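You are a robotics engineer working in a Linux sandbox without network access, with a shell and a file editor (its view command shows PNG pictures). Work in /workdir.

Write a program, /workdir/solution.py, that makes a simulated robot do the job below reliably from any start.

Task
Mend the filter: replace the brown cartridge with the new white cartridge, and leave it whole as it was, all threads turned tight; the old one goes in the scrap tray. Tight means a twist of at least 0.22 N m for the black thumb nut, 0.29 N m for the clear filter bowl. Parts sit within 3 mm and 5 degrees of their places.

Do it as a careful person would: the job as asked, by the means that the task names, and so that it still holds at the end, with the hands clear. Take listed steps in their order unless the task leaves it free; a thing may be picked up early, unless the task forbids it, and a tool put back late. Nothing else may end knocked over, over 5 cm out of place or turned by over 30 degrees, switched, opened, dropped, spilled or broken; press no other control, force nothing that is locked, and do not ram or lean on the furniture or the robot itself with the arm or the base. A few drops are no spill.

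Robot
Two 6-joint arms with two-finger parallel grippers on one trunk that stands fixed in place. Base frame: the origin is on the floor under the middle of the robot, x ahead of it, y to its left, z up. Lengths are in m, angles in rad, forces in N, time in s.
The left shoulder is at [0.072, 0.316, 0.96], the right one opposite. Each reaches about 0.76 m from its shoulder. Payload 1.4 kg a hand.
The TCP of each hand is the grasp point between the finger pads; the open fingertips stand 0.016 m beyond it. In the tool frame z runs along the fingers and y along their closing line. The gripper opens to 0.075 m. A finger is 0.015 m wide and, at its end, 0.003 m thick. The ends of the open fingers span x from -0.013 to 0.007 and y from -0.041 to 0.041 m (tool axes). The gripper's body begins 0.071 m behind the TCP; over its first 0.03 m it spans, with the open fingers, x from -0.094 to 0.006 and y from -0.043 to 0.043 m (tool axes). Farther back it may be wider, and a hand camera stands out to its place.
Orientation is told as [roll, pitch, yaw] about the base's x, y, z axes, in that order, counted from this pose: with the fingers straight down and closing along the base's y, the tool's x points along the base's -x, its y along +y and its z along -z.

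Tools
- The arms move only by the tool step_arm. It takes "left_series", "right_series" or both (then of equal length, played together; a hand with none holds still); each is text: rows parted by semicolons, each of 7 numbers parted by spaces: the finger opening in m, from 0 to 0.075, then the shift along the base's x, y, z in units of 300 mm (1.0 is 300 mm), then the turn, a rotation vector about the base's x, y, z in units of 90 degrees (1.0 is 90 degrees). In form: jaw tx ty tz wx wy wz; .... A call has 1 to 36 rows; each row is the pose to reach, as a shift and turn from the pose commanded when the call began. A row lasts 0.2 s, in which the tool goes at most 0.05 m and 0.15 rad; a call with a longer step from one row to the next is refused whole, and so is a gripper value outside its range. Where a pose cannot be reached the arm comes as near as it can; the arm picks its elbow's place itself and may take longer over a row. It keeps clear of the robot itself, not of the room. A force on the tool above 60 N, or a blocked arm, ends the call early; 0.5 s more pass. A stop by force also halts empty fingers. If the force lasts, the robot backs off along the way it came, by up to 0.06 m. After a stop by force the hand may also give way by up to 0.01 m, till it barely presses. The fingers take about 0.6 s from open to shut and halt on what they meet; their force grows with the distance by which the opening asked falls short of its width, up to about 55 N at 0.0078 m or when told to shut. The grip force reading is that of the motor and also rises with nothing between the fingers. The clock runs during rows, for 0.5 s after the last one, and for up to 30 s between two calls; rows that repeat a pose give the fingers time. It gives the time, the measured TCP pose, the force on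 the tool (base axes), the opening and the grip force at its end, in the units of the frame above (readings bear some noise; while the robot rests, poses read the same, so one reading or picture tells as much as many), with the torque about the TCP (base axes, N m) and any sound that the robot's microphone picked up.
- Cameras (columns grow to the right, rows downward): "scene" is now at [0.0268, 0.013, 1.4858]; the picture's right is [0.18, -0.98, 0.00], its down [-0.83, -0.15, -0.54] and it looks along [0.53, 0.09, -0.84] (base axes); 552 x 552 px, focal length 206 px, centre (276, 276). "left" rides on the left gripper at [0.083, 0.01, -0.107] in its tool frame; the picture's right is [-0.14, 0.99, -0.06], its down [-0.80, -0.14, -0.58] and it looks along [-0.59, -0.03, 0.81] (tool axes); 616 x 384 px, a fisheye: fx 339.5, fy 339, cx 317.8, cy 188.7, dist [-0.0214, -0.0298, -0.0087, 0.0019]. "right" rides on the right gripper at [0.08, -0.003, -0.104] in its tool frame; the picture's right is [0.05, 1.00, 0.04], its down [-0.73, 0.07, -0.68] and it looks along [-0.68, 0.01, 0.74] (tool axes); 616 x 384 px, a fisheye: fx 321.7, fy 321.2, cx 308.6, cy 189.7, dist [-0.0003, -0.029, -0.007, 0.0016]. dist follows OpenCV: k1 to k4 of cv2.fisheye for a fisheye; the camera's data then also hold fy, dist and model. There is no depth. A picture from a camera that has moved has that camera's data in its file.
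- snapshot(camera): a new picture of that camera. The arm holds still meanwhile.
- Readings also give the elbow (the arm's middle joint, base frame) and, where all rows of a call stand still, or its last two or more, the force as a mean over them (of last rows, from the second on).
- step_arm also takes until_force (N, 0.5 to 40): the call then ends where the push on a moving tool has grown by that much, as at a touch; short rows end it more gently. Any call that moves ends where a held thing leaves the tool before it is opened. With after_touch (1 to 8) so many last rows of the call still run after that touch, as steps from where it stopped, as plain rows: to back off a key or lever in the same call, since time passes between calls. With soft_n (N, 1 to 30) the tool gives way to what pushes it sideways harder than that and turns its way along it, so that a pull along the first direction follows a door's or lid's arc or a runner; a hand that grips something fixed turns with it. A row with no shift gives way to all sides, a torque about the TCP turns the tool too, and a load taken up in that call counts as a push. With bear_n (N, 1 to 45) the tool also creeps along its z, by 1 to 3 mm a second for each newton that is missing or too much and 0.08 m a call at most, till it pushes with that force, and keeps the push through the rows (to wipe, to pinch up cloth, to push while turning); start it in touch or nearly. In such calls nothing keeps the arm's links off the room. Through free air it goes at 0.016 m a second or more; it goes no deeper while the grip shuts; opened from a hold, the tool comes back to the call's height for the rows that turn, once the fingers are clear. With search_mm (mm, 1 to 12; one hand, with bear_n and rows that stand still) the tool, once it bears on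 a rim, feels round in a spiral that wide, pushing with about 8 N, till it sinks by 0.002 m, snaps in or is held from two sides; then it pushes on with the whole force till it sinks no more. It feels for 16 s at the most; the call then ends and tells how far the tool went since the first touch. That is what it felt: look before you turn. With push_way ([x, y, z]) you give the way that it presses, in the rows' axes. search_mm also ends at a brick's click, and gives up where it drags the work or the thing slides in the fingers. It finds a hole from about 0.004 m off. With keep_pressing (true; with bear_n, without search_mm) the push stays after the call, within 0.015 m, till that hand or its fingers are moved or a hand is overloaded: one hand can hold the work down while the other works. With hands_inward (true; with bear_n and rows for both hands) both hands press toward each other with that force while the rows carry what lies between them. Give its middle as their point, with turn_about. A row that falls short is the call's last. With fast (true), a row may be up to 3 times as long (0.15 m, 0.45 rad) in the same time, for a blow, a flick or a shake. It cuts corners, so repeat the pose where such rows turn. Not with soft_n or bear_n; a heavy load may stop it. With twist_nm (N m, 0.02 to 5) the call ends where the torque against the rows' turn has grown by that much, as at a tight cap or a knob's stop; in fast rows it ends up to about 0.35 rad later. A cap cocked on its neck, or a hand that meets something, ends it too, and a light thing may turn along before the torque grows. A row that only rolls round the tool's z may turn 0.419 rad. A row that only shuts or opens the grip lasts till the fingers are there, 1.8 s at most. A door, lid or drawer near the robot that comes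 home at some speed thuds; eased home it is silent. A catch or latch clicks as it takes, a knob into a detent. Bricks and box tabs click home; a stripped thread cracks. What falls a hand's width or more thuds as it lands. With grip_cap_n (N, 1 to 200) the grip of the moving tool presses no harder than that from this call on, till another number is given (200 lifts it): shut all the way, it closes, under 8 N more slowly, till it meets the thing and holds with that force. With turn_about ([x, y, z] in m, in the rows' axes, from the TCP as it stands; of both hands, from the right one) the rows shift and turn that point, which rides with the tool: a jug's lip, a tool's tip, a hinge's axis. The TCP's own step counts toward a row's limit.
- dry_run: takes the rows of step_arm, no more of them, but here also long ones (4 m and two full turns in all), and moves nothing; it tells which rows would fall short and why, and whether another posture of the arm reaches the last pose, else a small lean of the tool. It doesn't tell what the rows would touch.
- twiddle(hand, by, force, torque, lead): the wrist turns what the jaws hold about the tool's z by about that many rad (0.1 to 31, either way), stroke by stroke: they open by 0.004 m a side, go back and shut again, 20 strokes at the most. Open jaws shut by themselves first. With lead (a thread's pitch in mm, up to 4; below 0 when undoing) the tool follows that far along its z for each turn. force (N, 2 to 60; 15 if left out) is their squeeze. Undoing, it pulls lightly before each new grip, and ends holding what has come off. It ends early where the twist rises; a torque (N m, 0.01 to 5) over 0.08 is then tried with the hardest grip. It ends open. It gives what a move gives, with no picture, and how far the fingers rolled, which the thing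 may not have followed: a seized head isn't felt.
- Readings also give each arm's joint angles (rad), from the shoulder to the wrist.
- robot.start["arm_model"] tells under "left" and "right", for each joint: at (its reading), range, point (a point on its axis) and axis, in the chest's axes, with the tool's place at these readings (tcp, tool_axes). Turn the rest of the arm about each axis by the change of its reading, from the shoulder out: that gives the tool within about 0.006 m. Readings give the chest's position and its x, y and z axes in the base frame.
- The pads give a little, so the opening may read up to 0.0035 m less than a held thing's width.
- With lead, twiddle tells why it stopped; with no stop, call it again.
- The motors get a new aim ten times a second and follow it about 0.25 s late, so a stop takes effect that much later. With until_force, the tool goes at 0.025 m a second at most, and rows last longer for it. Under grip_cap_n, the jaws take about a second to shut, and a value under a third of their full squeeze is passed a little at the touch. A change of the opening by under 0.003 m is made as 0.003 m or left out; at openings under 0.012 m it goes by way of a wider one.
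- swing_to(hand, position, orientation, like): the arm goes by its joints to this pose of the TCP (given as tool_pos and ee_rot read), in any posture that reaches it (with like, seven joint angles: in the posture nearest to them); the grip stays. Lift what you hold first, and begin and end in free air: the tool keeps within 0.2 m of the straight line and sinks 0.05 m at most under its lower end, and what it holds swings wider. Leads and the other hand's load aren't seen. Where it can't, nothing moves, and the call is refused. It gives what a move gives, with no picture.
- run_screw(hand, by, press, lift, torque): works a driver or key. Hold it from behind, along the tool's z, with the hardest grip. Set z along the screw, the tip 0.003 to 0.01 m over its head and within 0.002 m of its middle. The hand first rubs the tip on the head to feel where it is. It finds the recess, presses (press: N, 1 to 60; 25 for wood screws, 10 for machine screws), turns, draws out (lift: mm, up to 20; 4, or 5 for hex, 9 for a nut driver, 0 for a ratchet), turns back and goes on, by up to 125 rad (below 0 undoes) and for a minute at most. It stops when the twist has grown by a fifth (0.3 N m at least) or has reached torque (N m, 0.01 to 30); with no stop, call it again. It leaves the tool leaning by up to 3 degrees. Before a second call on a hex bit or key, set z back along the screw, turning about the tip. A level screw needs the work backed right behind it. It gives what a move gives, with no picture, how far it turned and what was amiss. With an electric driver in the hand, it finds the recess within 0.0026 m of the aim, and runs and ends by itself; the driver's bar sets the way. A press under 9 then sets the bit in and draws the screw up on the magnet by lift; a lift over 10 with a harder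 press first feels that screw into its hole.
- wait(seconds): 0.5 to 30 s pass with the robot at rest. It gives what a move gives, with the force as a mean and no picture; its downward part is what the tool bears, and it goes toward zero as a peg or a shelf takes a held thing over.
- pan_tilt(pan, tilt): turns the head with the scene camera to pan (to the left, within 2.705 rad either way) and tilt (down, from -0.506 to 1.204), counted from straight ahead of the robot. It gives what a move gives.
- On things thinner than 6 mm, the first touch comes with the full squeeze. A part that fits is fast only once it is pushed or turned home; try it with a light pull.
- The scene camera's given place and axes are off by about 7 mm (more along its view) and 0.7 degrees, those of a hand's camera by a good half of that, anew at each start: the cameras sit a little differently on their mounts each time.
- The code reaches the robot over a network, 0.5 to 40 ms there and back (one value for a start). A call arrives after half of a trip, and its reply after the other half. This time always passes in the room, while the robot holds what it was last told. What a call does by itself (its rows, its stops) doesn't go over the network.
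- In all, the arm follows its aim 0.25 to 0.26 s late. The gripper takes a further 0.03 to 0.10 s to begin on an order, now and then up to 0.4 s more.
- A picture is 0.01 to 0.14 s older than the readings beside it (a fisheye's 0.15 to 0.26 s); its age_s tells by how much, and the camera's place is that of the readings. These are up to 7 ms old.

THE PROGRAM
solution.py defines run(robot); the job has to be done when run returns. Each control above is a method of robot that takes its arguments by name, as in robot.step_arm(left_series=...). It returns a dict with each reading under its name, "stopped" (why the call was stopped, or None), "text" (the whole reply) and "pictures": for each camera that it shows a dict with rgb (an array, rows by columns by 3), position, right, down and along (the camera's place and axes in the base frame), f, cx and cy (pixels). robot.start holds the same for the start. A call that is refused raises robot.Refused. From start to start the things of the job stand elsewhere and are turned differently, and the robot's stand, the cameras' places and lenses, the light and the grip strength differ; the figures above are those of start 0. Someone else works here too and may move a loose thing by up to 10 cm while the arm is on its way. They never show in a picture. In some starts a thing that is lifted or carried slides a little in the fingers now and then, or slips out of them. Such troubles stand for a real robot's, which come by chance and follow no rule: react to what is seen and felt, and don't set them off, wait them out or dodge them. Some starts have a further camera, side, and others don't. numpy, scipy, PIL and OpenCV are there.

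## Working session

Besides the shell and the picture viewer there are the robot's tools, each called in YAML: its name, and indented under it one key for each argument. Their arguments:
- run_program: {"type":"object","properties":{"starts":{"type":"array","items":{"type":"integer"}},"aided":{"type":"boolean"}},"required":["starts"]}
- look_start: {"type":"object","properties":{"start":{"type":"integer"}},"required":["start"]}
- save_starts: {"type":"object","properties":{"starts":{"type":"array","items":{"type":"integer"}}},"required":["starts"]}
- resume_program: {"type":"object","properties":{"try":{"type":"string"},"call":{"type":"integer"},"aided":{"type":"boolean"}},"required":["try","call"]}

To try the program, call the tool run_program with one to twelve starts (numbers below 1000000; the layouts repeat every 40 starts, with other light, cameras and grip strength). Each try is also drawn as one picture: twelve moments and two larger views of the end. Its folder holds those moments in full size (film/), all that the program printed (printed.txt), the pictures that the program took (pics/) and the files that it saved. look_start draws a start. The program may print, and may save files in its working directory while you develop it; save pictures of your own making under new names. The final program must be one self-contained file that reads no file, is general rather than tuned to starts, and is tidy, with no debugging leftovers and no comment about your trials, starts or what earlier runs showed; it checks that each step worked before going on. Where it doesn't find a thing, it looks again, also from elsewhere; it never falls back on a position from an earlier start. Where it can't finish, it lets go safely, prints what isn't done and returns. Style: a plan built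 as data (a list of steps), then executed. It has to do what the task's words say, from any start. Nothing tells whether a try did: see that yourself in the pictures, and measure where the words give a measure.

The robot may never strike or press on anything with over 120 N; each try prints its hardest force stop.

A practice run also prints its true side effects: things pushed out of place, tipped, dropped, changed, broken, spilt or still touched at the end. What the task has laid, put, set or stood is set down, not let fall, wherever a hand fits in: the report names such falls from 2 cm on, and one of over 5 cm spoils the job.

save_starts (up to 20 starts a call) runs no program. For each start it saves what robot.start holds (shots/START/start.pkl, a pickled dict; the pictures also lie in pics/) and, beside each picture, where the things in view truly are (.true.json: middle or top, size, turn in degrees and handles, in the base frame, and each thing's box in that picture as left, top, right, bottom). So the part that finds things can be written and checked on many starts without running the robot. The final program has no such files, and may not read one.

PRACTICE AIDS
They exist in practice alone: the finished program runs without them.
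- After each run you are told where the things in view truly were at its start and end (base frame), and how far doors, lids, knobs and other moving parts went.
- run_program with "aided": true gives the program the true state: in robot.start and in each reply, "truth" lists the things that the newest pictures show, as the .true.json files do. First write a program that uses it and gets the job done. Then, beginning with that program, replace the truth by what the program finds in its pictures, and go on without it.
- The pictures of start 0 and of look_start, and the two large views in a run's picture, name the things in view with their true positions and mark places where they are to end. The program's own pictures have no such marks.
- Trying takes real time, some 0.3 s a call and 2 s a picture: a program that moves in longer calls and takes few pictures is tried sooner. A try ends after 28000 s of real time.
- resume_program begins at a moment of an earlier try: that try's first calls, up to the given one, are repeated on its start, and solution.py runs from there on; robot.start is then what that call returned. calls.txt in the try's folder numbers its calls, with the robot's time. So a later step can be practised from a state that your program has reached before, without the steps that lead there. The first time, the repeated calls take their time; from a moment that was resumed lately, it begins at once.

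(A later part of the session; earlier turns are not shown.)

```bash
cd /workdir && cat src/d_sight.py src/e_arm.py src/f_bench.py
```

```text
# --------------------------------------------------------------------------
# Fitting the shapes' edges to a hand camera's picture
# --------------------------------------------------------------------------

BLUENESS = np.array([-0.6, -0.4, 1.0], np.float32)
DARKNESS = np.array([-0.35, -0.45, -0.2], np.float32)
ANY, BLUER, DARKER = range(3)  # what changes across an edge, along its normal

Fit = namedtuple("Fit", "score mean cov count")


def edge_response(kind, across, along):
    """How much the tone's gradients across and along an edge look like its kind, 0 to 1."""
    if kind == ANY:
        strength = norm(across) - norm(along)
    else:
        channel = BLUENESS if kind == BLUER else DARKNESS
        strength = (2.5 if kind == BLUER else 1.5) * (across @ channel - np.abs(along @ channel))
    strength = np.maximum(strength, 0) ** 2
    return strength / (strength + 0.05 ** 2)


class Outline:
    """The edges that the camera should see, as a function of the belief's state."""

    def __init__(self, belief, picture, side, names, state):
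        self.picture, self.state = picture, state
        gap = belief.postures[side].gap

        def placed(at, which=names):
            if not which:
                return inverse(belief.mount(side, at))[None]
            back, size = inverse(belief.camera(side, at)), frame(EYE * belief.get("size", at))
            return np.array([back @ belief.pose(name, at) @ size for name in which])

        keys = belief.lineage(side).union(*map(belief.lineage, names)) if names else [(side, "mount")]
        poses, slopes = belief.slope(placed, keys, state)
        parts = dict(zip(SHAPES, placed(state, SHAPES)))
        edges = part_edges(names, parts, picture.focal[0]) if names else finger_edges(gap)
        points = np.c_[edges.points, np.ones(len(edges.points))]
        seen = np.einsum("nij,nj->ni", poses[edges.owner, :3], points)
        tangents = np.einsum("nij,nj->ni", poses[edges.owner, :3, :3], edges.tangents)
        pixels = picture.pixels(seen)
        run = picture.pixels(seen + 1e-3 * tangents) - pixels
        normals = unit(run)[:, ::-1] * [1, -1]
        keep = picture.shows(pixels) & (seen[:, 2] > 0.02)
        ahead, behind = pixels + 1.5 * normals, pixels - 1.5 * normals
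        if names:
            hidden = hand_mask(picture, inverse(belief.mount(side, state)), gap, 3) | (picture.covered > 0)
            keep &= sample(hidden.astype(np.float32), pixels[None])[0] < 0.5
            ahead, behind = (cast(parts, picture.rays(at))[1] for at in (ahead, behind))
            blue = (ahead == BLUE) * 1 - (behind == BLUE)
            dark = np.isin(ahead, (BLACK, BROWN)) * 1 - np.isin(behind, (BLACK, BROWN))
            worth = np.where(ahead == behind, 0.4, 1.0)
        else:
            hidden = hand_mask(picture, poses[0], gap, 0)
            inside = cv2.GaussianBlur(hidden.astype(np.float32), (0, 0), 2)
            dark = np.sign(sample(inside, ahead[None]) - sample(inside, behind[None]))[0]
            blue, worth, hidden = 0 * dark, np.abs(dark), hidden & False
        normals *= np.where(np.where(blue != 0, blue, dark) < 0, -1, 1)[:, None]
        worth = worth * np.minimum(1, norm(run) * norm(seen) / (1e-3 * picture.focal[0]))
        self.hidden, self.owner = hidden, edges.owner[keep]
        self.kinds = np.where(blue != 0, BLUER, np.where(dark != 0, DARKER, ANY))[keep]
        self.seen, self.normals, self.worth = seen[keep], normals[keep], worth[keep]
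        self.motion = np.einsum("nijs,nj->nis", slopes[self.owner, :3], points[keep])
        lens = np.stack([picture.pixels(self.seen + 1e-5 * axis) - pixels[keep] for axis in EYE], -1) / 1e-5
        self.flow = lens @ self.motion

    def pixels(self, state):
        return self.picture.pixels(self.seen + self.motion @ (state - self.state))

    def shifts(self, reach, count):
        """The best few shifts of the whole outline over the picture."""
        pixels = self.pixels(self.state).round().astype(int)
        low, high = np.maximum(pixels.min(0) - reach, 0), pixels.max(0) + reach + 1
        window = np.s_[low[1]:high[1], low[0]:high[0]]
        down, right = np.gradient(cv2.GaussianBlur(self.picture.tone[window], (0, 0), 0.8), axis=(0, 1))
        octants = np.round(heading(self.normals.T) * 8 / np.pi).astype(int) % np.where(self.kinds == ANY, 8, 16)
        total = np.zeros((2 * reach + 1, 2 * reach + 1), np.float32)
        for kind, octant in set(zip(self.kinds, octants)):
            cos, sin = np.float32([np.cos(octant * np.pi / 8), np.sin(octant * np.pi / 8)])
            response = edge_response(kind, cos * right + sin * down, cos * down - sin * right)
            response[self.hidden[window]] = 0.15
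            response = np.pad(cv2.dilate(response, np.ones((3, 3))), reach, constant_values=0.15)
            for i in np.flatnonzero((self.kinds == kind) & (octants == octant)):
                x, y = pixels[i] - low
                total += response[y:y + 2 * reach + 1, x:x + 2 * reach + 1] * self.worth[i] * (1 + (kind != ANY))
        total = cv2.GaussianBlur(total, (0, 0), 1.0)
        peaks = np.argwhere(total == cv2.dilate(total, np.ones((9, 9))))
        return peaks[np.argsort(-total[tuple(peaks.T)])[:count], ::-1] - reach

    def match(self, state, slack):
        """How far each edge lies from the picture's, in pixels, and how well that one suits it."""
        steps = np.arange(-2.5 * slack - 2, 2.5 * slack + 2.1, 0.5)
        lines = self.pixels(state)[:, None] + steps[:, None] * self.normals[:, None]
        aside = (self.normals[:, ::-1] * [1, -1])[:, None]
        before, middle, after = (sample(self.picture.tone, lines + k * aside) for k in (-1, 0, 1))
        tone = (before + middle + after) / 3
        across, along = 2 * np.gradient(tone, axis=1), (after - before) / 2
        suits = np.zeros(across.shape[:2])
        for kind in (ANY, BLUER, DARKER):
            suits[self.kinds == kind] = edge_response(kind, across[self.kinds == kind], along[self.kinds == kind])
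        contrast = cv2.GaussianBlur(norm(across * np.exp(tone)), (5, 1), 1.0)
        rise, fall = contrast[:, 1:-1] - contrast[:, :-2], contrast[:, 1:-1] - contrast[:, 2:]
        appeal = suits[:, 1:-1] * contrast[:, 1:-1] ** 0.3 * ((rise >= 0) & (fall > 0))
        rows, best = np.arange(len(appeal)), (appeal * np.exp(-0.5 * (steps[1:-1] / (1.5 * slack)) ** 2)).argmax(1)
        rise, fall = rise[rows, best], fall[rows, best]
        errors = steps[best + 1] + 0.25 * np.clip((rise - fall) / (rise + fall + 1e-9), -1, 1)
        return errors, suits[rows, best + 1] * (appeal[rows, best] > 0)

    def refine(self, belief, state, slacks):
        slopes = np.einsum("ni,nis->ns", self.normals, self.flow)
        for slack in slacks:
            errors, suits = self.match(state, slack)
            trust = self.worth * suits / (1 + (errors / slack) ** 2) ** 2
            state, cov = belief.posterior(state, slopes, errors, trust / max(slack, 1.5) ** 2)
        score = (self.worth * suits * np.exp(-0.5 * errors ** 2)).sum() / self.worth.sum()
        return Fit(score, state, cov, self.worth.sum())


def fit_outline(belief, picture, side, names, tries=3):
    """The belief that explains the picture best; without names, the fingers are fitted."""
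    outline = Outline(belief, picture, side, names, belief.mean)
    best = Fit(0.0, belief.mean, belief.cov, outline.worth.sum())
    if best.count < 10:
        return best
    flow = outline.flow.mean(0)
    doubt = np.sqrt(np.linalg.eigvalsh(flow @ belief.cov @ flow.T).max())
    for shift in outline.shifts(int(np.clip(4 * doubt, 5, 220)), tries):
        state = belief.posterior(belief.mean, flow, shift, np.ones(2))[0]
        for slacks in ((3, 3, 2, 2, 1.5), (1.5, 1, 1, 0.8, 0.8)):
            near = Outline(belief, picture, side, names, state)
            if near.worth.sum() < max(10, 0.4 * outline.worth.sum()):
                break
            fit = near.refine(belief, state, slacks)
            state = fit.mean
        else:
            best = max(best, fit, key=lambda each: each.score)
    return best


# --------------------------------------------------------------------------
# Moving the soft arms
# --------------------------------------------------------------------------

TRAIL = np.array([0.0055, 0.018, 0.014, 0.010, 0.011, 0.0115])  # friction keeps a joint so far behind its aim
STIFFNESS = np.array([80.0, 80.0, 80.0, 10.0, 10.0, 10.0])
NEGLIGIBLE = np.array([0.0015, 0.0015, 0.002, 0.002, 0.003, 0.005])
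SLUGGISH = np.array([0.0, 0.0, 0.0, 0.5, 0.5, 0.5])  # the wrist follows later, by so much of a row
NO_LOAD = np.zeros(6)
PULL = np.r_[UP, 0, 0, 0]  # a load of one newton upward


class Arm:
    """One arm: its readings, what it was last told, and the aims that take it along a path."""

    def __init__(self, start, side, belief):
        self.side, self.belief, self.chain = side, belief, belief.chains[side]
        self.joints = np.array(start[f"{side}_joint angles"])[JOINTS]
        self.sense, self.bias, self.trail = np.zeros(6), np.zeros(6), TRAIL.copy()
        self.read(start)
        self.aim, self.jaw = self.joints, self.gap
        self.burden, self.pictures = NO_LOAD, 0
        belief.mounts[side] = inverse(self.chain.forward(self.joints)) @ Picture(start["pictures"][side]).pose

    def read(self, reply):
        rotation = Rotation.from_euler("xyz", reply[f"{self.side}_ee_rot"]).as_matrix() @ FINGERS_DOWN
        rounded = np.array(reply[f"{self.side}_joint angles"])[JOINTS]
        joints = self.chain.solve(frame(rotation, reply[f"{self.side}_tool_pos"]), rounded)
        self.pass_through(rounded if joints is None else joints)
        self.gap = float(np.clip(reply[f"{self.side}_finger_gap"], 0, OPEN))
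        self.belief.moved(self.side, Posture(self.joints, self.sense, self.gap))

    def pass_through(self, joints):
        self.sense = np.clip(self.sense + (joints - self.joints) / 0.003, -1, 1)
        self.joints = joints

    @property
    def pose(self):
        return self.belief.tool(self.side)

    def solve(self, pose, near=None):
        """The readings at which the tool would truly be at a pose, or None."""
        joints = self.chain.solve(pose, near)
        for _ in range(2):
            if joints is not None:
                sense = np.clip(self.sense + (joints - self.joints) / 0.003, -1, 1)
                error = inverse(self.belief.tool(self.side, None, joints, sense)) @ self.chain.forward(joints)
                joints = self.chain.solve(pose @ error, joints)
        return joints

    def path(self, poses):
        path = [self.joints]
        for pose in poses:
            path.append(self.solve(pose, path[-1]))
            if path[-1] is None:
                raise Trouble(f"the {self.side} hand cannot reach {np.round(pose[:3, 3], 3)}")
        return path[1:]

    def give(self, joints, load):
        """How far the joints give while the tool exerts a force and a torque."""
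        return self.chain.jacobian(joints).T @ load / STIFFNESS

    def aims(self, path, load=NO_LOAD):
        """Aims that lead the joints along a path, against their friction and a load."""
        aims, at = [], self.joints
        for joints, following in zip(path, path[1:] + path[-1:]):
            driven = np.abs(joints - at) > NEGLIGIBLE
            lead = self.bias + driven * np.sign(joints - at) * self.trail + SLUGGISH * (following - joints)
            aims.append(joints + lead + self.give(joints, load + self.burden))
            at = np.where(driven, joints, at)
        return aims

    def learn(self, sense):
        """Take from a move through free air how far the joints trail, and what a load adds."""
        surprise = np.clip(self.aim - self.joints - self.bias - sense * self.trail, -0.01, 0.01) * np.abs(sense)
        self.bias += 0.25 * surprise
        self.trail = np.clip(self.trail + 0.15 * surprise * sense, 0.4 * TRAIL, 1.8 * TRAIL)


class Rig:
    """The robot with both arms; every reply updates their readings."""

    def __init__(self, robot):
        self.robot = robot
        self.belief = Belief({side: Chain(robot.start, side) for side in ("left", "right")})
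        self.left, self.right = (Arm(robot.start, side, self.belief) for side in ("left", "right"))
        self.reply = robot.start
        self.bench = self.home = self.station = None

    def other(self, arm):
        return self.right if arm is self.left else self.left

    def call(self, control, **arguments):
        try:
            self.reply = getattr(self.robot, control)(**arguments)
        except self.robot.Refused as refusal:
            raise Trouble(f"{control} was refused: {refusal}") from refusal
        self.left.read(self.reply)
        self.right.read(self.reply)
        return self.reply

    def play(self, series, jaws=None, **options):
        """Send each arm's aims, as many for each, cut into rows that are short enough."""
        jaws = {arm: (jaws or {}).get(arm, [arm.jaw] * len(aims)) for arm, aims in series.items()}
        poses = {arm: [arm.chain.forward(np.clip(aim, arm.chain.low, arm.chain.high)) for aim in [arm.aim] + aims]
                 for arm, aims in series.items()}
        ways = np.array([[offset(a, b) for a, b in zip(each, each[1:])] for each in poses.values()])
        ways /= 3 if options.get("fast") else 1
        counts = np.maximum(norm(ways[..., :3]) / 0.048, norm(ways[..., 3:]) / 0.147).max(0).astype(int) + 1
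        rows = {arm: [(None, each[0])] + [(jaw, between(a, b, (k + 1) / count)) for a, b, count, jaw
                                          in zip(each, each[1:], counts, jaws[arm]) for k in range(count)]
                for arm, each in poses.items()}
        units = np.repeat([0.3, np.pi / 2], 3)
        for arm, aims in series.items():
            arm.aim, arm.jaw = np.clip(aims[-1], arm.chain.low, arm.chain.high), jaws[arm][-1]
        for first in range(0, counts.sum(), 36):
            texts = {f"{arm.side}_series": ";".join(
                " ".join(f"{value:.6f}" for value in (jaw, *offset(each[first][1], pose) / units))
                for jaw, pose in each[first + 1:first + 37]) for arm, each in rows.items()}
            stopped = self.call("step_arm", **texts, **options)["stopped"]
            if stopped:
                for arm in series:
                    arm.aim = arm.joints
                raise Trouble(stopped)

    def follow(self, arm, path, load=NO_LOAD, rest=0):
        """Take an arm along a path of joint readings; tell which way each joint was driven last."""
        aims = arm.aims(path, load)
        for joints in path[:-1]:
            arm.pass_through(joints)
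        self.play({arm: aims + aims[-1:] * rest})
        return np.round((aims[-1] - path[-1] - arm.bias - arm.give(path[-1], load + arm.burden)) / arm.trail)

    def glide(self, arm, pose, stride=0.03, load=NO_LOAD, rest=0):
        """Take a tool straight to a pose, so far in each row."""
        start = arm.pose
        way = offset(start, pose)
        count = int(max(norm(way[:3]) / stride, norm(way[3:]) / 0.12)) + 1
        return self.follow(arm, arm.path([between(start, pose, (k + 1) / count) for k in range(count)]), load, rest)

    def reach(self, arm, pose, within=0.004, stride=0.03):
        """Go through free air to a pose, come to rest, and correct what friction has left."""
        for _ in range(6):
            arm.learn(self.glide(arm, pose, stride, rest=3))
            if norm(offset(arm.pose, pose)[:3] * [1, 1, 0.5]) < within:
                return

    def relax(self, arm, load=NO_LOAD):
        """Have an arm that touches something exert no more than a load."""
        self.follow(arm, [arm.joints], load)

    def set_jaw(self, arm, gap, force=200):
        arm.jaw = min(gap, OPEN)
        self.play({arm: [arm.aim]}, grip_cap_n=force)


# --------------------------------------------------------------------------
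# The table as seen from above
# --------------------------------------------------------------------------

CELL = 0.004
GRID = np.dstack(np.meshgrid(np.arange(-0.1, 0.9, CELL), np.arange(-0.86, 0.86, CELL)))
TRAY_RIM, TRAY_FLOOR, MAT_TOP, LEAFLET_HEIGHT = 0.025, 0.004, 0.009, 0.29


def cells(points):
    return (np.asarray(points)[..., :2] - GRID[0, 0]) / CELL


def look_up(field, points):
    return sample(field, cells(np.atleast_2d(points))[None])[0]


def disc(radius):
    return cv2.getStructuringElement(cv2.MORPH_ELLIPSE, (2 * round(radius / CELL) + 1,) * 2)


def blurred(field, radius):
    return cv2.filter2D(field.astype(np.float32), -1, disc(radius) / disc(radius).sum())


def distance_to(mask):
    """Each cell's distance from the mask, below zero within it."""
    outside, inside = (cv2.distanceTransform(np.uint8(each), cv2.DIST_L2, 5) for each in (~mask, mask))
    return (outside - inside) * CELL


def patches(mask, radius):
    """The parts of a mask that are wider than a disc, the largest first."""
    count, labels = cv2.connectedComponents(cv2.morphologyEx(np.uint8(mask), cv2.MORPH_OPEN, disc(radius)))
    return sorted((labels == label for label in range(1, count)), key=np.sum, reverse=True)


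def hull(masks):
    filled = np.zeros(GRID.shape[:2], np.uint8)
    if masks:
        cv2.fillConvexPoly(filled, cv2.convexHull(cv2.findNonZero(np.uint8(np.any(masks, 0)))), 1)
    return filled > 0


def peaks(field, least, count):
    """The places of a field's highest tops."""
    tops = (field == cv2.dilate(field, disc(0.025))) & (field > least)
    return list(GRID[tops][np.argsort(-field[tops])[:count]])


class TopView:
    """A picture's colours, laid out on a level; red and blue are told against green."""

    def __init__(self, picture, height):
        points = np.dstack([GRID, np.full(GRID.shape[:2], height)])
        pixels = picture.pixels(apply(inverse(picture.pose), points))
        tone = np.log(cv2.GaussianBlur(sample(picture.rgb, pixels), (0, 0), 0.8) + 8)
        self.red, self.blue, self.light = tone[..., 0] - tone[..., 1], tone[..., 2] - tone[..., 1], tone.mean(2)
        eye = picture.pose[:3, 3]
        at_plate = eye + (points - eye) * max(0.0, eye[2] - PLATE[2]) / (eye[2] - height)
        self.plate = (at_plate[..., 0] < PLATE[0] + 0.01) & (np.abs(at_plate[..., 1]) < PLATE[1] + 0.01)
        self.shown = picture.shows(pixels, 1) & (sample(picture.covered, pixels) == 0)

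    def scrap_tray(self):
        """The cells of the red tray."""
        redness = np.where(self.shown, self.red + 0.6 * self.blue, 0)
        smooth = blurred(redness, 0.05)
        away = norm(GRID - peaks(smooth, -np.inf, 1)[0])
        around = np.percentile(redness[(away > 0.13) & (away < 0.17)], 80)
        found = hull(patches((redness > (smooth.max() + around) / 2) & (away < 0.15), 0.004)[:1])
        if smooth.max() < around + 0.12 or not 0.008 < found.sum() * CELL ** 2 < 0.04:
            raise Trouble("the scrap tray is not to be seen")
        return found


def filter_places(picture, height, likely):
    """Where a dark column with a blue top and a blue collar stands on something brass."""
    foot, collar, waist, cap = (TopView(picture, height + up) for up in (0.01, 0.04, 0.055, 0.095))
    darkness = blurred(waist.light, 0.1) - (blurred(waist.light, 0.012) + blurred(cap.light, 0.02)) / 2
    blue = np.minimum(blurred(cap.blue, 0.016), cv2.dilate(blurred(collar.blue, 0.008), disc(0.028)))
    contrast = np.minimum(blue - blurred(foot.blue, 0.1), blue - cv2.erode(foot.blue, disc(0.05)) - 0.3)
    return peaks(np.float32(np.maximum(darkness, 0) * contrast * likely * cap.shown), 0.04, 3)


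def cap_places(picture, height, likely):
    """Where something as blue and as wide as a cartridge's cap is at a height."""
    view = TopView(picture, height)
    blueness = blurred(view.blue - view.red, 0.012)
    standing_out = cv2.morphologyEx(blueness, cv2.MORPH_TOPHAT, disc(0.04))
    return peaks(np.where((standing_out > 0.1) & likely & view.shown, blueness, -9), -1, 3)


class Bench:
    """Where the table is bare, and how far each place is from the trays, the leaflet and the walls."""

    def __init__(self, picture, height):
        view = TopView(picture, height)
        from_tray, open_view = distance_to(view.scrap_tray()), view.shown & ~view.plate
        tint = np.dstack([view.red, view.blue])
        tint -= np.median(tint[view.plate & view.shown & (np.abs(GRID[..., 1]) < 0.25)], 0)
        warmth = tint[..., 0] - tint[..., 1]
        beside_tray = (np.abs(from_tray - 0.04) < 0.025) & (warmth > 0.3) & open_view
        if beside_tray.sum() < 100:
            raise Trouble("the table is not to be seen")
        wood_tint, wood_light = np.median(tint[beside_tray], 0), np.median(view.light[beside_tray])
        likeness = (tint @ [1, 1j]) / (wood_tint @ [1, 1j])
        woody = (likeness.real > 0.62) & (np.abs(np.angle(likeness)) < 0.4) & (view.light > wood_light - 0.9)
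        woody &= open_view
        along, depth = self.table_axes(view.light, woody, open_view, from_tray)
        wood = np.any([piece for piece in patches(woody & (depth > 0) & (from_tray > 0), 0.008)
                       if piece.sum() * CELL ** 2 > 0.008], 0)
        self.top = hull([wood])
        self.from_walls = np.float32(np.minimum(along - along[wood].min(), along[wood].max() - along))

        self.filter_places = filter_places(
            picture, height, open_view & (distance_to(self.top) < -0.02) & (blurred(wood, 0.1) > 0.25))
        if not self.filter_places:
            raise Trouble("the filter is not to be seen")
        eye, place = picture.pose[:3, 3], self.filter_places[0]
        tip = eye[:2] + (place - eye[:2]) * (eye[2] - height) / (eye[2] - height - 0.13)
        behind_filter = hull([norm(GRID - place) < 0.085, norm(GRID - tip) < 0.055])

        other = open_view & (depth > 0) & (self.from_walls > 0.02) & ~woody & ~behind_filter & (from_tray > 0.01)
        self.mat = hull(patches(other & (warmth < 0) & self.top, 0.012)[:1])
        self.from_mat = distance_to(self.mat) - 0.01
        self.from_leaflet = distance_to(hull(patches(other & (self.from_mat > 0.005) & self.top, 0.012)[:1]))
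        self.from_edges = -distance_to((wood | (behind_filter & self.top)) & ~view.plate)
        self.lay_tray(picture, height)

    @staticmethod
    def table_axes(light, woody, open_view, from_tray):
        """Each cell's place along the wood's grain, and how far it lies behind the front edge."""
        by_y, by_x = np.gradient(light)
        grain = np.angle(((by_x + 1j * by_y) ** 2)[distance_to(woody) < -0.02].sum()) / 2
        nearer = cells(GRID - 3 * CELL * level(grain)[:2])
        drop = woody * np.clip(light - sample(np.where(open_view, light, 9), nearer) - 0.25, 0, 0.3)
        edges = []
        for angle in grain + np.linspace(-0.1, 0.1, 21):
            rows = np.round((GRID @ level(angle)[:2] + 1) / CELL).astype(int)
            strength = np.bincount(rows.ravel(), drop.ravel())[:rows[from_tray < 0].min() + 3]
            edges.append((strength.max(), angle, strength.argmax() * CELL - 1))
        _, angle, edge = max(edges)
        return GRID @ level(angle + np.pi / 2)[:2], GRID @ level(angle)[:2] - edge + CELL

    def lay_tray(self, picture, height):
        tray = TopView(picture, height + TRAY_RIM / 2).scrap_tray()
        self.tray, self.from_tray = GRID[tray].mean(0), distance_to(tray)
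        self.bare = np.min([self.from_edges, self.from_tray, self.from_mat, self.from_leaflet], 0)
```

```bash
cd /workdir && cat src/g_room.py src/h_plan.py src/i_look.py
```

```text
# --------------------------------------------------------------------------
# Keeping clear of things
# --------------------------------------------------------------------------

# Spheres (x, y, z, radius) that fill a finger, the rest of a hand, and the parts.
FINGER_SPHERES = np.array([[0.0, 0.002, 0.01, 0.007], [-0.003, 0.004, -0.01, 0.009], [-0.02, 0.004, -0.012, 0.009],
                           *([x, 0.008, -0.032, 0.012] for x in (-0.005, -0.037)),
                           *([x, 0.012, -0.057, 0.015] for x in (-0.008, -0.035, -0.062, -0.09))])
HAND_SPHERES = np.array([*([x, y, -0.08, 0.019] for x in (-0.01, -0.044, -0.078) for y in (-0.027, 0.0, 0.027)),
                         *([-0.044, 0.0, z, 0.033] for z in (-0.115, -0.145, -0.175)),
                         [0.02, 0.0, -0.124, 0.014], [0.055, 0.0, -0.124, 0.014]])
CAMERA_SPHERE = [[0.0, 0.0, -0.013, 0.021]]
CARTRIDGE_SPHERES = [[0, 0, 0.016, 0.022], [0, 0, 0.044, 0.023]]
PART_SPHERES = {
    "head": [*([x, y, 0.016, 0.018] for x in (-0.015, 0.015) for y in (-0.02, 0.02)),
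             [0, 0, 0.08, 0.008], [0, 0, 0.106, 0.008]],
    "ports": [[side * x, 0, 0.0165, radius] for side in (1, -1) for x, radius in ((0.041, 0.018), (0.057, 0.014))],
    "old": CARTRIDGE_SPHERES,
    "new": CARTRIDGE_SPHERES,
    "nut": [[0, 0, 0.009, 0.015]],
    "bowl": [[0, 0, z, 0.032] for z in (0.022, 0.047, 0.073)],
}
ROOMY = 0.025  # a clearance that needs no thought
STRAIGHT_ELBOW = 0.38
PARKED = np.array([0.0, -0.7, 1.7, 0.57, 1.57, 0.0])  # high up, out of the scene camera's view of the table


def placed_spheres(pose, spheres):
    spheres = np.reshape(spheres, (-1, 4))
    return np.c_[apply(pose, spheres[:, :3]), spheres[:, 3]]


def arm_spheres(arm, joints, gap, held=()):
    _, points, axes = arm.chain.links(joints)
    tool = arm.belief.tool(arm.side, None, joints)
    fingers = [(FINGER_SPHERES + [0, gap / 2, 0, 0]) * [1, side, 1, 1] for side in (1, -1)]
    hand = np.vstack([*fingers, HAND_SPHERES, placed_spheres(arm.belief.mounts[arm.side], CAMERA_SPHERE), *held])
    wrist = apply(tool, [-0.044, 0, -0.166])
    elbow = points[2] + 0.05 * np.cross(unit(points[3] - points[2]), axes[2])
    links = [(wrist + 0.055 * axes[4], wrist + 0.085 * axes[4], 2), (points[3], elbow, 6), (points[2], points[1], 6)]
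    return np.vstack([placed_spheres(tool, hand)] + [np.linspace([*a, 0.04], [*b, 0.04], n) for a, b, n in links])


def gap_between(spheres, others):
    return (norm(spheres[:, None, :3] - others[:, :3]) - spheres[:, 3:] - others[:, 3]).min()


def cover(picture, arm):
    """Mark in a picture what an arm hides."""
    spheres = placed_spheres(inverse(picture.pose), arm_spheres(arm, arm.joints, arm.gap))
    around = np.vstack([EYE, -EYE, unit(np.mgrid[-1:2:2, -1:2:2, -1:2:2].reshape(3, -1).T)])
    for *centre, radius in spheres[spheres[:, 2] > 2 * spheres[:, 3]]:
        pixels = picture.pixels(centre + around * (radius + 0.03 * centre[2]))
        cv2.fillConvexPoly(picture.covered, cv2.convexHull(pixels.astype(np.int32)), 1)


class Obstacles:
    """All that one arm, with what it holds, has to keep clear of."""

    def __init__(self, rig, arm, ignore=()):
        belief, other = rig.belief, rig.other(arm)
        self.arm, self.bench, self.table = arm, rig.bench, belief.table
        self.bodies = [] if other in ignore else [arm_spheres(other, other.joints, other.gap)]
        self.held = []
        for name, spheres in PART_SPHERES.items():
            if name in belief.borne_by(arm.side):
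                self.held.append(placed_spheres(inverse(arm.pose) @ belief.pose(name), spheres))
            elif name not in ignore:
                self.bodies.append(placed_spheres(belief.pose(name), spheres))

    def clearances(self, joints, gap):
        """The arm's distance from each obstacle."""
        spheres = arm_spheres(self.arm, joints, gap, self.held)
        x, y, z, radius = spheres.T
        height = z - self.table
        blocks = [(-1, height),
                  (look_up(self.bench.from_tray, spheres) - 0.01, height - TRAY_RIM),
                  (look_up(self.bench.from_mat, spheres), height - MAT_TOP),
                  (look_up(self.bench.from_leaflet, spheres) + 0.25 * height - 0.01, height - LEAFLET_HEIGHT),
                  (look_up(self.bench.from_walls, spheres) - 0.07, -1),
                  (np.maximum(x - PLATE[0], np.abs(y) - PLATE[1]), z - PLATE[2] + 0.01)]
        return np.array([(np.maximum(beside, above) - radius).min() for beside, above in blocks]
                        + [gap_between(spheres, body) for body in self.bodies])

    def strain(self, poses, gap):
        """How near some tool poses come to the joints' limits and to obstacles; 1 and more is too near."""
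        worst, joints = 0.0, None
        for pose in poses:
            joints = self.arm.solve(pose, joints)
            if joints is None:
                return np.inf
            spare = np.r_[joints - self.arm.chain.low, self.arm.chain.high - joints, joints[2] - STRAIGHT_ELBOW]
            nearness = np.r_[1.2 - spare / 0.25, 1 - self.clearances(joints, gap)[1:] / ROOMY]
            worst = max(worst, norm(np.maximum(nearness, 0)) + 0.02 * joints[5] ** 2)
        return worst

    def route(self, goal):
        """Joint readings from where the arm is to a goal, lifted over what stands between."""
        arm, stride = self.arm, 0.07 if self.held else 0.12
        needed = np.minimum(ROOMY, np.minimum(*(self.clearances(end, arm.gap) for end in (arm.joints, goal))))
        routes = []
        for lift in (0.0, 0.02, 0.05, 0.09, 0.14, 0.22):
            floor = min(arm.chain.forward(end)[2, 3] for end in (arm.joints, goal)) + lift
            corners = [arm.joints, self.raised(arm.joints, floor), self.raised(goal, floor), goal]
            path = [joints for a, b in zip(corners, corners[1:])
                    for joints in np.linspace(a, b, int(np.ceil(np.abs(b - a).max() / stride)) + 1)[1:]] or [goal]
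            lack = max((needed - self.clearances(joints, arm.gap)).max() for joints in path)
            if lack < 0.003:
                return path
            routes.append((lack, path))
        lack, path = min(routes, key=lambda route: route[0])
        if lack > ROOMY - 0.005:
            raise Trouble(f"the {arm.side} arm finds no free way")
        return path

    def raised(self, joints, height):
        """The posture lifted to a height, with the tool tipped outward as far as it has to be."""
        pose, _, axes = self.arm.chain.links(joints)
        for pitch in np.arange(0, 1.2, 0.15) if height > pose[2, 3] else ():
            higher = self.arm.chain.solve(frame(turn(-pitch * axes[1]) @ pose[:3, :3], [*pose[:2, 3], height]), joints)
            if higher is not None and higher[2] > STRAIGHT_ELBOW:
                return higher
        return joints


def travel(rig, arm, pose):
    """Take a tool to a pose by a way that is clear, and come to rest."""
    goal = arm.solve(pose)
    if goal is None:
        raise Trouble(f"the {arm.side} hand cannot reach {np.round(pose[:3, 3], 3)}")
    arm.learn(rig.follow(arm, Obstacles(rig, arm).route(goal), rest=3))


def park(rig, arm):
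    if np.abs(arm.joints - PARKED).max() > 0.1:
        rig.follow(arm, Obstacles(rig, arm).route(PARKED))


# --------------------------------------------------------------------------
# Choosing grips and places
# --------------------------------------------------------------------------

Grip = namedtuple("Grip", "height width opening force")
GRIPS = {
    "head": Grip(0.105, 0.0548, OPEN, 40),  # the whole filter, by its bowl
    "bowl": Grip(0.078, 0.0548, 0.072, 35),
    "nut": Grip(0.019, 0.0266, 0.044, 35),
    "old": Grip(0.048, 0.0378, 0.062, 20),
    "new": Grip(0.046, 0.0378, 0.062, 20),
}
GRIP_LINE = np.array([-0.003, 0.0, 0.0])  # the middle of the pads, from the TCP
SEATS = {"bowl": 0.0333, "nut": 0.1025, "old": 0.0443, "new": 0.0443}  # over the head's foot
ROD_TIP = 0.1137
NUT_TOP = 0.118
YAWS = np.linspace(-1.8, 1.8, 13)  # of a hand, from its arm's bearing


def grip_pose(point, yaw, pitch=0.0):
    axes = pointing(yaw, pitch)
    return frame(axes, point - axes @ GRIP_LINE)


def backed(pose, distance):
    return shifted(pose, -distance * pose[:3, 2])


def bearing(arm, point):
    return heading(point[:2] - arm.chain.base[:2])


def slant_side(rig, head):
    """The side of the ports on which the right arm stands: 1 for their right, -1 for their left."""
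    return np.sign(wrapped(bearing(rig.right, head[:3, 3]) - heading(head[:3, 0])))


def port_pose(rig, head):
    """The grip on the port along the head's x, leaning away so that the other hand can turn above it."""
    port = head[:3, 0]
    slant = turn(port * np.radians(30) * slant_side(rig, head)) @ UP
    axes = np.array([-port, np.cross(slant, port), -slant]).T @ turn([0, np.radians(20), 0])
    return frame(axes, apply(head, np.array([0.058, 0, 0.0165]) * rig.belief.size) - axes @ [-0.002, 0, 0.009])


def sweep(rig, head):
    """The yaws between which the left hand can turn over the head while the right one holds it."""
    middle = wrapped(heading(head[:3, 0]) + 1.78 * slant_side(rig, head))
    return middle - 0.9, min(middle + 0.9, bearing(rig.left, head[:3, 3]) + 1.8)


def easiest(choices, strain, what, drawback=lambda choice: 0.0):
    """The choice with the least of both drawback and strain; the latter takes long to reckon."""
    least, best = 3.0, None
    for choice in sorted(choices, key=drawback):
        if drawback(choice) < least and (cost := np.hypot(drawback(choice), strain(choice))) < least:
            least, best = cost, choice
    if best is None:
        raise Trouble(f"there is no room for {what}")
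    return best


def short_of(wanted, value):
    return max(0.0, 1 - float(np.min(value)) / wanted)


def free_spots(rig, margin):
    """Places on the bare table that the left hand may reach from above."""
    spots = GRID[::3, ::3][rig.bench.bare[::3, ::3] > margin]
    spots = spots[np.abs(norm(spots - rig.left.chain.base[:2]) - 0.37) < 0.13]
    return np.c_[spots, np.full(len(spots), rig.belief.table)]


def choose_station(rig):
    """Where and how to stand the head so that both hands can work on it."""
    left, right = (Obstacles(rig, arm, [rig.other(arm), *SHAPES]) for arm in (rig.left, rig.right))
    now = rig.belief.point("head")

    def drawback(head):
        spot = head[:3, 3]
        return norm(np.array([2 * short_of(0.11, look_up(rig.bench.from_edges, spot)),
                              short_of(0.1, look_up(rig.bench.bare, spot)),
                              3 * short_of(1.8, np.ptp(sweep(rig, head))),
                              max(0, norm(spot[:2] - rig.right.chain.base[:2]) - 0.6) / 0.1,
                              2 * norm(spot - now)]))

    def strain(head):
        spot, hold, (first, last) = head[:3, 3], port_pose(rig, head), sweep(rig, head)
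        turning = [grip_pose(spot + UP * 0.135, yaw) for yaw in np.linspace(first, last - 0.2, 5)]
        return np.hypot(right.strain([hold, backed(hold, 0.06)], 0.036),
                        left.strain(turning + [grip_pose(spot + UP * 0.21, last - 0.2)], OPEN))

    heads = [frame(turn(UP * (bearing(rig.right, spot) + lag)), spot) for spot in free_spots(rig, 0.045)
             for lag in (-2.05, -1.8, 1.8, 2.05) if norm(spot[:2] - rig.right.chain.base[:2]) < 0.71]
    return easiest(heads, strain, "working on the filter", drawback)


def choose_parking(rig, name):
    """A place for a part that is taken off: near the head, but out of both hands' way."""
    belief, obstacles = rig.belief, Obstacles(rig, rig.left)
    head, holder = belief.point("head"), arm_spheres(rig.right, rig.right.joints, rig.right.gap)
    others = [belief.point(other) for other, parent in belief.parents.items() if parent == "table"]

    def drawback(spot):
        return norm(np.array([1.5 * short_of(0.15, look_up(rig.bench.from_edges, spot)),
                              short_of(0.07, look_up(rig.bench.bare, spot)),
                              3 * short_of(0.12, norm(others - spot)),
                              3 * short_of(0.12, norm(holder[:, :2] - spot[:2])),
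                              2 * max(0, np.cos(heading(head - spot) - bearing(rig.right, head)) - 0.2),
                              3 * norm(spot - head)]))

    def strain(spot):
        hands = [grip_pose(spot + UP * GRIPS[name].height, bearing(rig.left, spot) + yaw) for yaw in (-1.3, 0, 1.3)]
        return min(obstacles.strain([hand, backed(hand, 0.06)], GRIPS[name].opening) for hand in hands)

    return easiest(free_spots(rig, 0.035), strain, f"setting the {TITLES[name]} down", drawback)


def over_head(belief, name, foot):
    return name != "head" and norm((foot - belief.point("head"))[:2]) < 0.02


def lift_needed(belief, name, foot):
    """How far a part with its foot at a point has to rise before it can go sideways."""
    if over_head(belief, name, foot):
        return belief.point("head", NUT_TOP if name == "bowl" else ROD_TIP)[2] + 0.012 - foot[2]
    return 0.018


def choose_grip(rig, arm, name, goal):
    """The yaw and pitch at which to take a part so that it can be brought to a goal as well."""
    belief, grip = rig.belief, GRIPS[name]
    ends = [belief.pose(name), goal]

    @lru_cache(None)
    def strain_at(end, yaw, pitch):
        foot = ends[end][:3, 3]
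        whole = "head" if over_head(belief, name, foot) else name
        hand = grip_pose(foot + UP * grip.height, bearing(arm, foot) + yaw, pitch)
        poses = [hand, backed(hand, 0.05), shifted(hand, UP * lift_needed(belief, name, foot))]
        return Obstacles(rig, arm, [name, whole, *belief.borne_by(whole)]).strain(poses, grip.opening)

    def strain(choice):
        yaw, pitch = choice
        start, end = (heading(pose[:3, 0]) - bearing(arm, pose[:3, 3]) for pose in ends)
        later = [yaw + wrapped(end - start)] if name == "head" else YAWS
        return np.hypot(strain_at(0, yaw, pitch), min(strain_at(1, each, pitch) for each in later))

    choices = [(yaw, pitch) for yaw in YAWS for pitch in np.arange(0, 1.0, 0.15)]
    yaw, pitch = easiest(choices, strain, f"taking the {TITLES[name]}", lambda choice: 1.5 * choice[1])
    return bearing(arm, belief.point(name)) + yaw, pitch


def carrying(arm, name, pose, yaw=None):
    """The tool pose that brings a held part to a pose, or to the same turned so that the hand has a yaw."""
    tool = pose @ inverse(arm.belief.pose(name)) @ arm.pose
    return tool if yaw is None else spun(tool, pose[:3, 3], yaw - yaw_of(tool))


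def choose_yaw(rig, arm, name, goal):
    """The hand's yaw for bringing a held part to a goal; only for the head is it not free."""
    belief, foot = rig.belief, goal[:3, 3]
    if name == "head":
        return None
    obstacles = Obstacles(rig, arm, ["head", *belief.borne_by("head")] if over_head(belief, name, foot) else [])

    def strain(yaw):
        hand = carrying(arm, name, goal, yaw)
        return obstacles.strain([shifted(hand, UP * (lift_needed(belief, name, foot) + 0.01)), backed(hand, 0.05)],
                                GRIPS[name].opening)

    return easiest(bearing(arm, foot) + YAWS, strain, f"placing the {TITLES[name]}",
                   lambda yaw: 0.1 * abs(yaw - yaw_of(arm.pose)))


# --------------------------------------------------------------------------
# Looking
# --------------------------------------------------------------------------

SURE, PLAUSIBLE = 0.5, 0.33  # the share of a part's edges that a picture has to bear out

# Spreads of a part's pose: shift, lean and yaw.
ROUGHLY = np.array([0.02, 0.02, 0.0, 0.0, 0.0, 0.15])
NUDGED = np.array([0.003, 0.003, 0.0, 0.0, 0.0, 0.03])
GRIPPED = np.array([0.001, 0.002, 0.001, 0.012, 0.012, 0.03])

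# Views of a part: the hand's yaw from its arm's bearing, its pitch and its distance.
SEARCH_VIEWS = [(0.0, 0.3, 0.19), (0.8, 0.3, 0.24), (-0.8, 0.3, 0.24)]
STUDY_VIEWS = [(0.8, 0.2, 0.15), (-0.8, 0.2, 0.15), (0.0, 0.7, 0.13)]


def take_picture(rig, arm):
    belief = rig.belief
    picture = Picture(rig.robot.snapshot(camera=arm.side)["pictures"][arm.side])
    arm.pictures += 1
    if arm.pictures <= 2:
        belief.adopt(fit_outline(belief, picture, arm.side, []))
    picture.pose = belief.camera(arm.side)
    cover(picture, rig.other(arm))
    return picture


def take_overview(rig):
    picture = Picture(rig.robot.snapshot(camera="scene")["pictures"]["scene"])
    cover(picture, rig.left)
    cover(picture, rig.right)
    return picture


def recognise(belief, picture, side, name):
    """Fit a part with all that it bears; where it is not as expected, allow that it has strayed."""
    names = [name, *belief.borne_by(name)]
    fit = fit_outline(belief, picture, side, names)
    if fit.score < SURE:
        doubting = deepcopy(belief)
        doubting.loosen(name, 4 * (NUDGED if belief.parents[name] == "table" else GRIPPED))
        strayed = fit_outline(doubting, picture, side, names)
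        fit = strayed if strayed.score > fit.score + 0.08 else fit
    if fit.score > PLAUSIBLE:
        belief.adopt(fit)
    return fit.score > PLAUSIBLE


def look(rig, arm, *names):
    """Take a picture and tell whether it shows these parts about where they should be."""
    picture = take_picture(rig, arm)
    return all([recognise(rig.belief, picture, arm.side, name) for name in names])


def check(rig, arm, *names):
    if not look(rig, arm, *names):
        raise Trouble(f"the {' or the '.join(TITLES[name] for name in names)} is not where it should be")


def face(rig, arm, point, view):
    """Bring a hand's camera to a view of a point, or as near to that view as there is room for."""
    obstacles, (yaw, pitch, distance) = Obstacles(rig, arm), view

    def pose(change):
        axes = pointing(bearing(arm, point) + yaw + change[0], pitch + change[1])
        return frame(axes, point - axes @ [-0.02, 0, distance])

    changes = [(more_yaw, more_pitch) for more_yaw in YAWS for more_pitch in np.arange(-0.6, 0.7, 0.15)]
    travel(rig, arm, pose(easiest(changes, lambda change: 2 * obstacles.strain([pose(change)], arm.gap),
                                  "looking", lambda change: np.hypot(*change))))


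def middle(belief, name):
    return belief.point(name, SHAPES[name][-1].high / 2)


def with_ports(belief, picture, side):
    """The best fit of the whole filter over all the ways that its ports may point."""
    def turned(angle):
        trial = deepcopy(belief)
        trial.reset("head", belief.get("head")[5] + angle, 0.1, [5])
        return trial

    def score(trial):
        return Outline(trial, picture, side, ["ports"], trial.mean).refine(trial, trial.mean, (3, 2, 1.5, 1)).score

    best = max(map(turned, np.radians(np.arange(-90, 90, 10))), key=score)
    return fit_outline(best, picture, side, ["head", *belief.borne_by("head")])


def search(belief, picture, side, name, places):
    """The best fit of a part that stands near one of some places."""
    best = None
    for place in places:
        trial = deepcopy(belief)
        trial.reset(name, place, ROUGHLY[:2], [0, 1])
        fit = fit_outline(trial, picture, side, [name, *(each for each in belief.borne_by(name) if each != "ports")])
        best = fit if best is None or fit.score > best.score else best
        if best.score > SURE:
            break
    if name == "head" and best.score > PLAUSIBLE:
        trial.adopt(best)
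        return with_ports(trial, picture, side)
    return best


def find(rig, arm, name):
    """Look for a part on the table, from several sides and all around where it was."""
    belief = rig.belief
    around = [0.07 * level(angle)[:2] for angle in np.arange(6) * np.pi / 3]
    places = belief.get(name)[:2] + np.array([(0, 0), *around])
    for view in SEARCH_VIEWS:
        face(rig, arm, middle(belief, name), view)
        fit = search(belief, take_picture(rig, arm), arm.side, name, places)
        if fit.score > (SURE + PLAUSIBLE) / 2:
            belief.adopt(fit)
            return
    raise Trouble(f"the {TITLES[name]} is not to be found")


def study(rig, arm, name):
    """See a part from several sides, which shows how the arm's readings are off."""
    find(rig, arm, name)
    for view in STUDY_VIEWS:
        face(rig, arm, middle(rig.belief, name), view)
        check(rig, arm, name)
```

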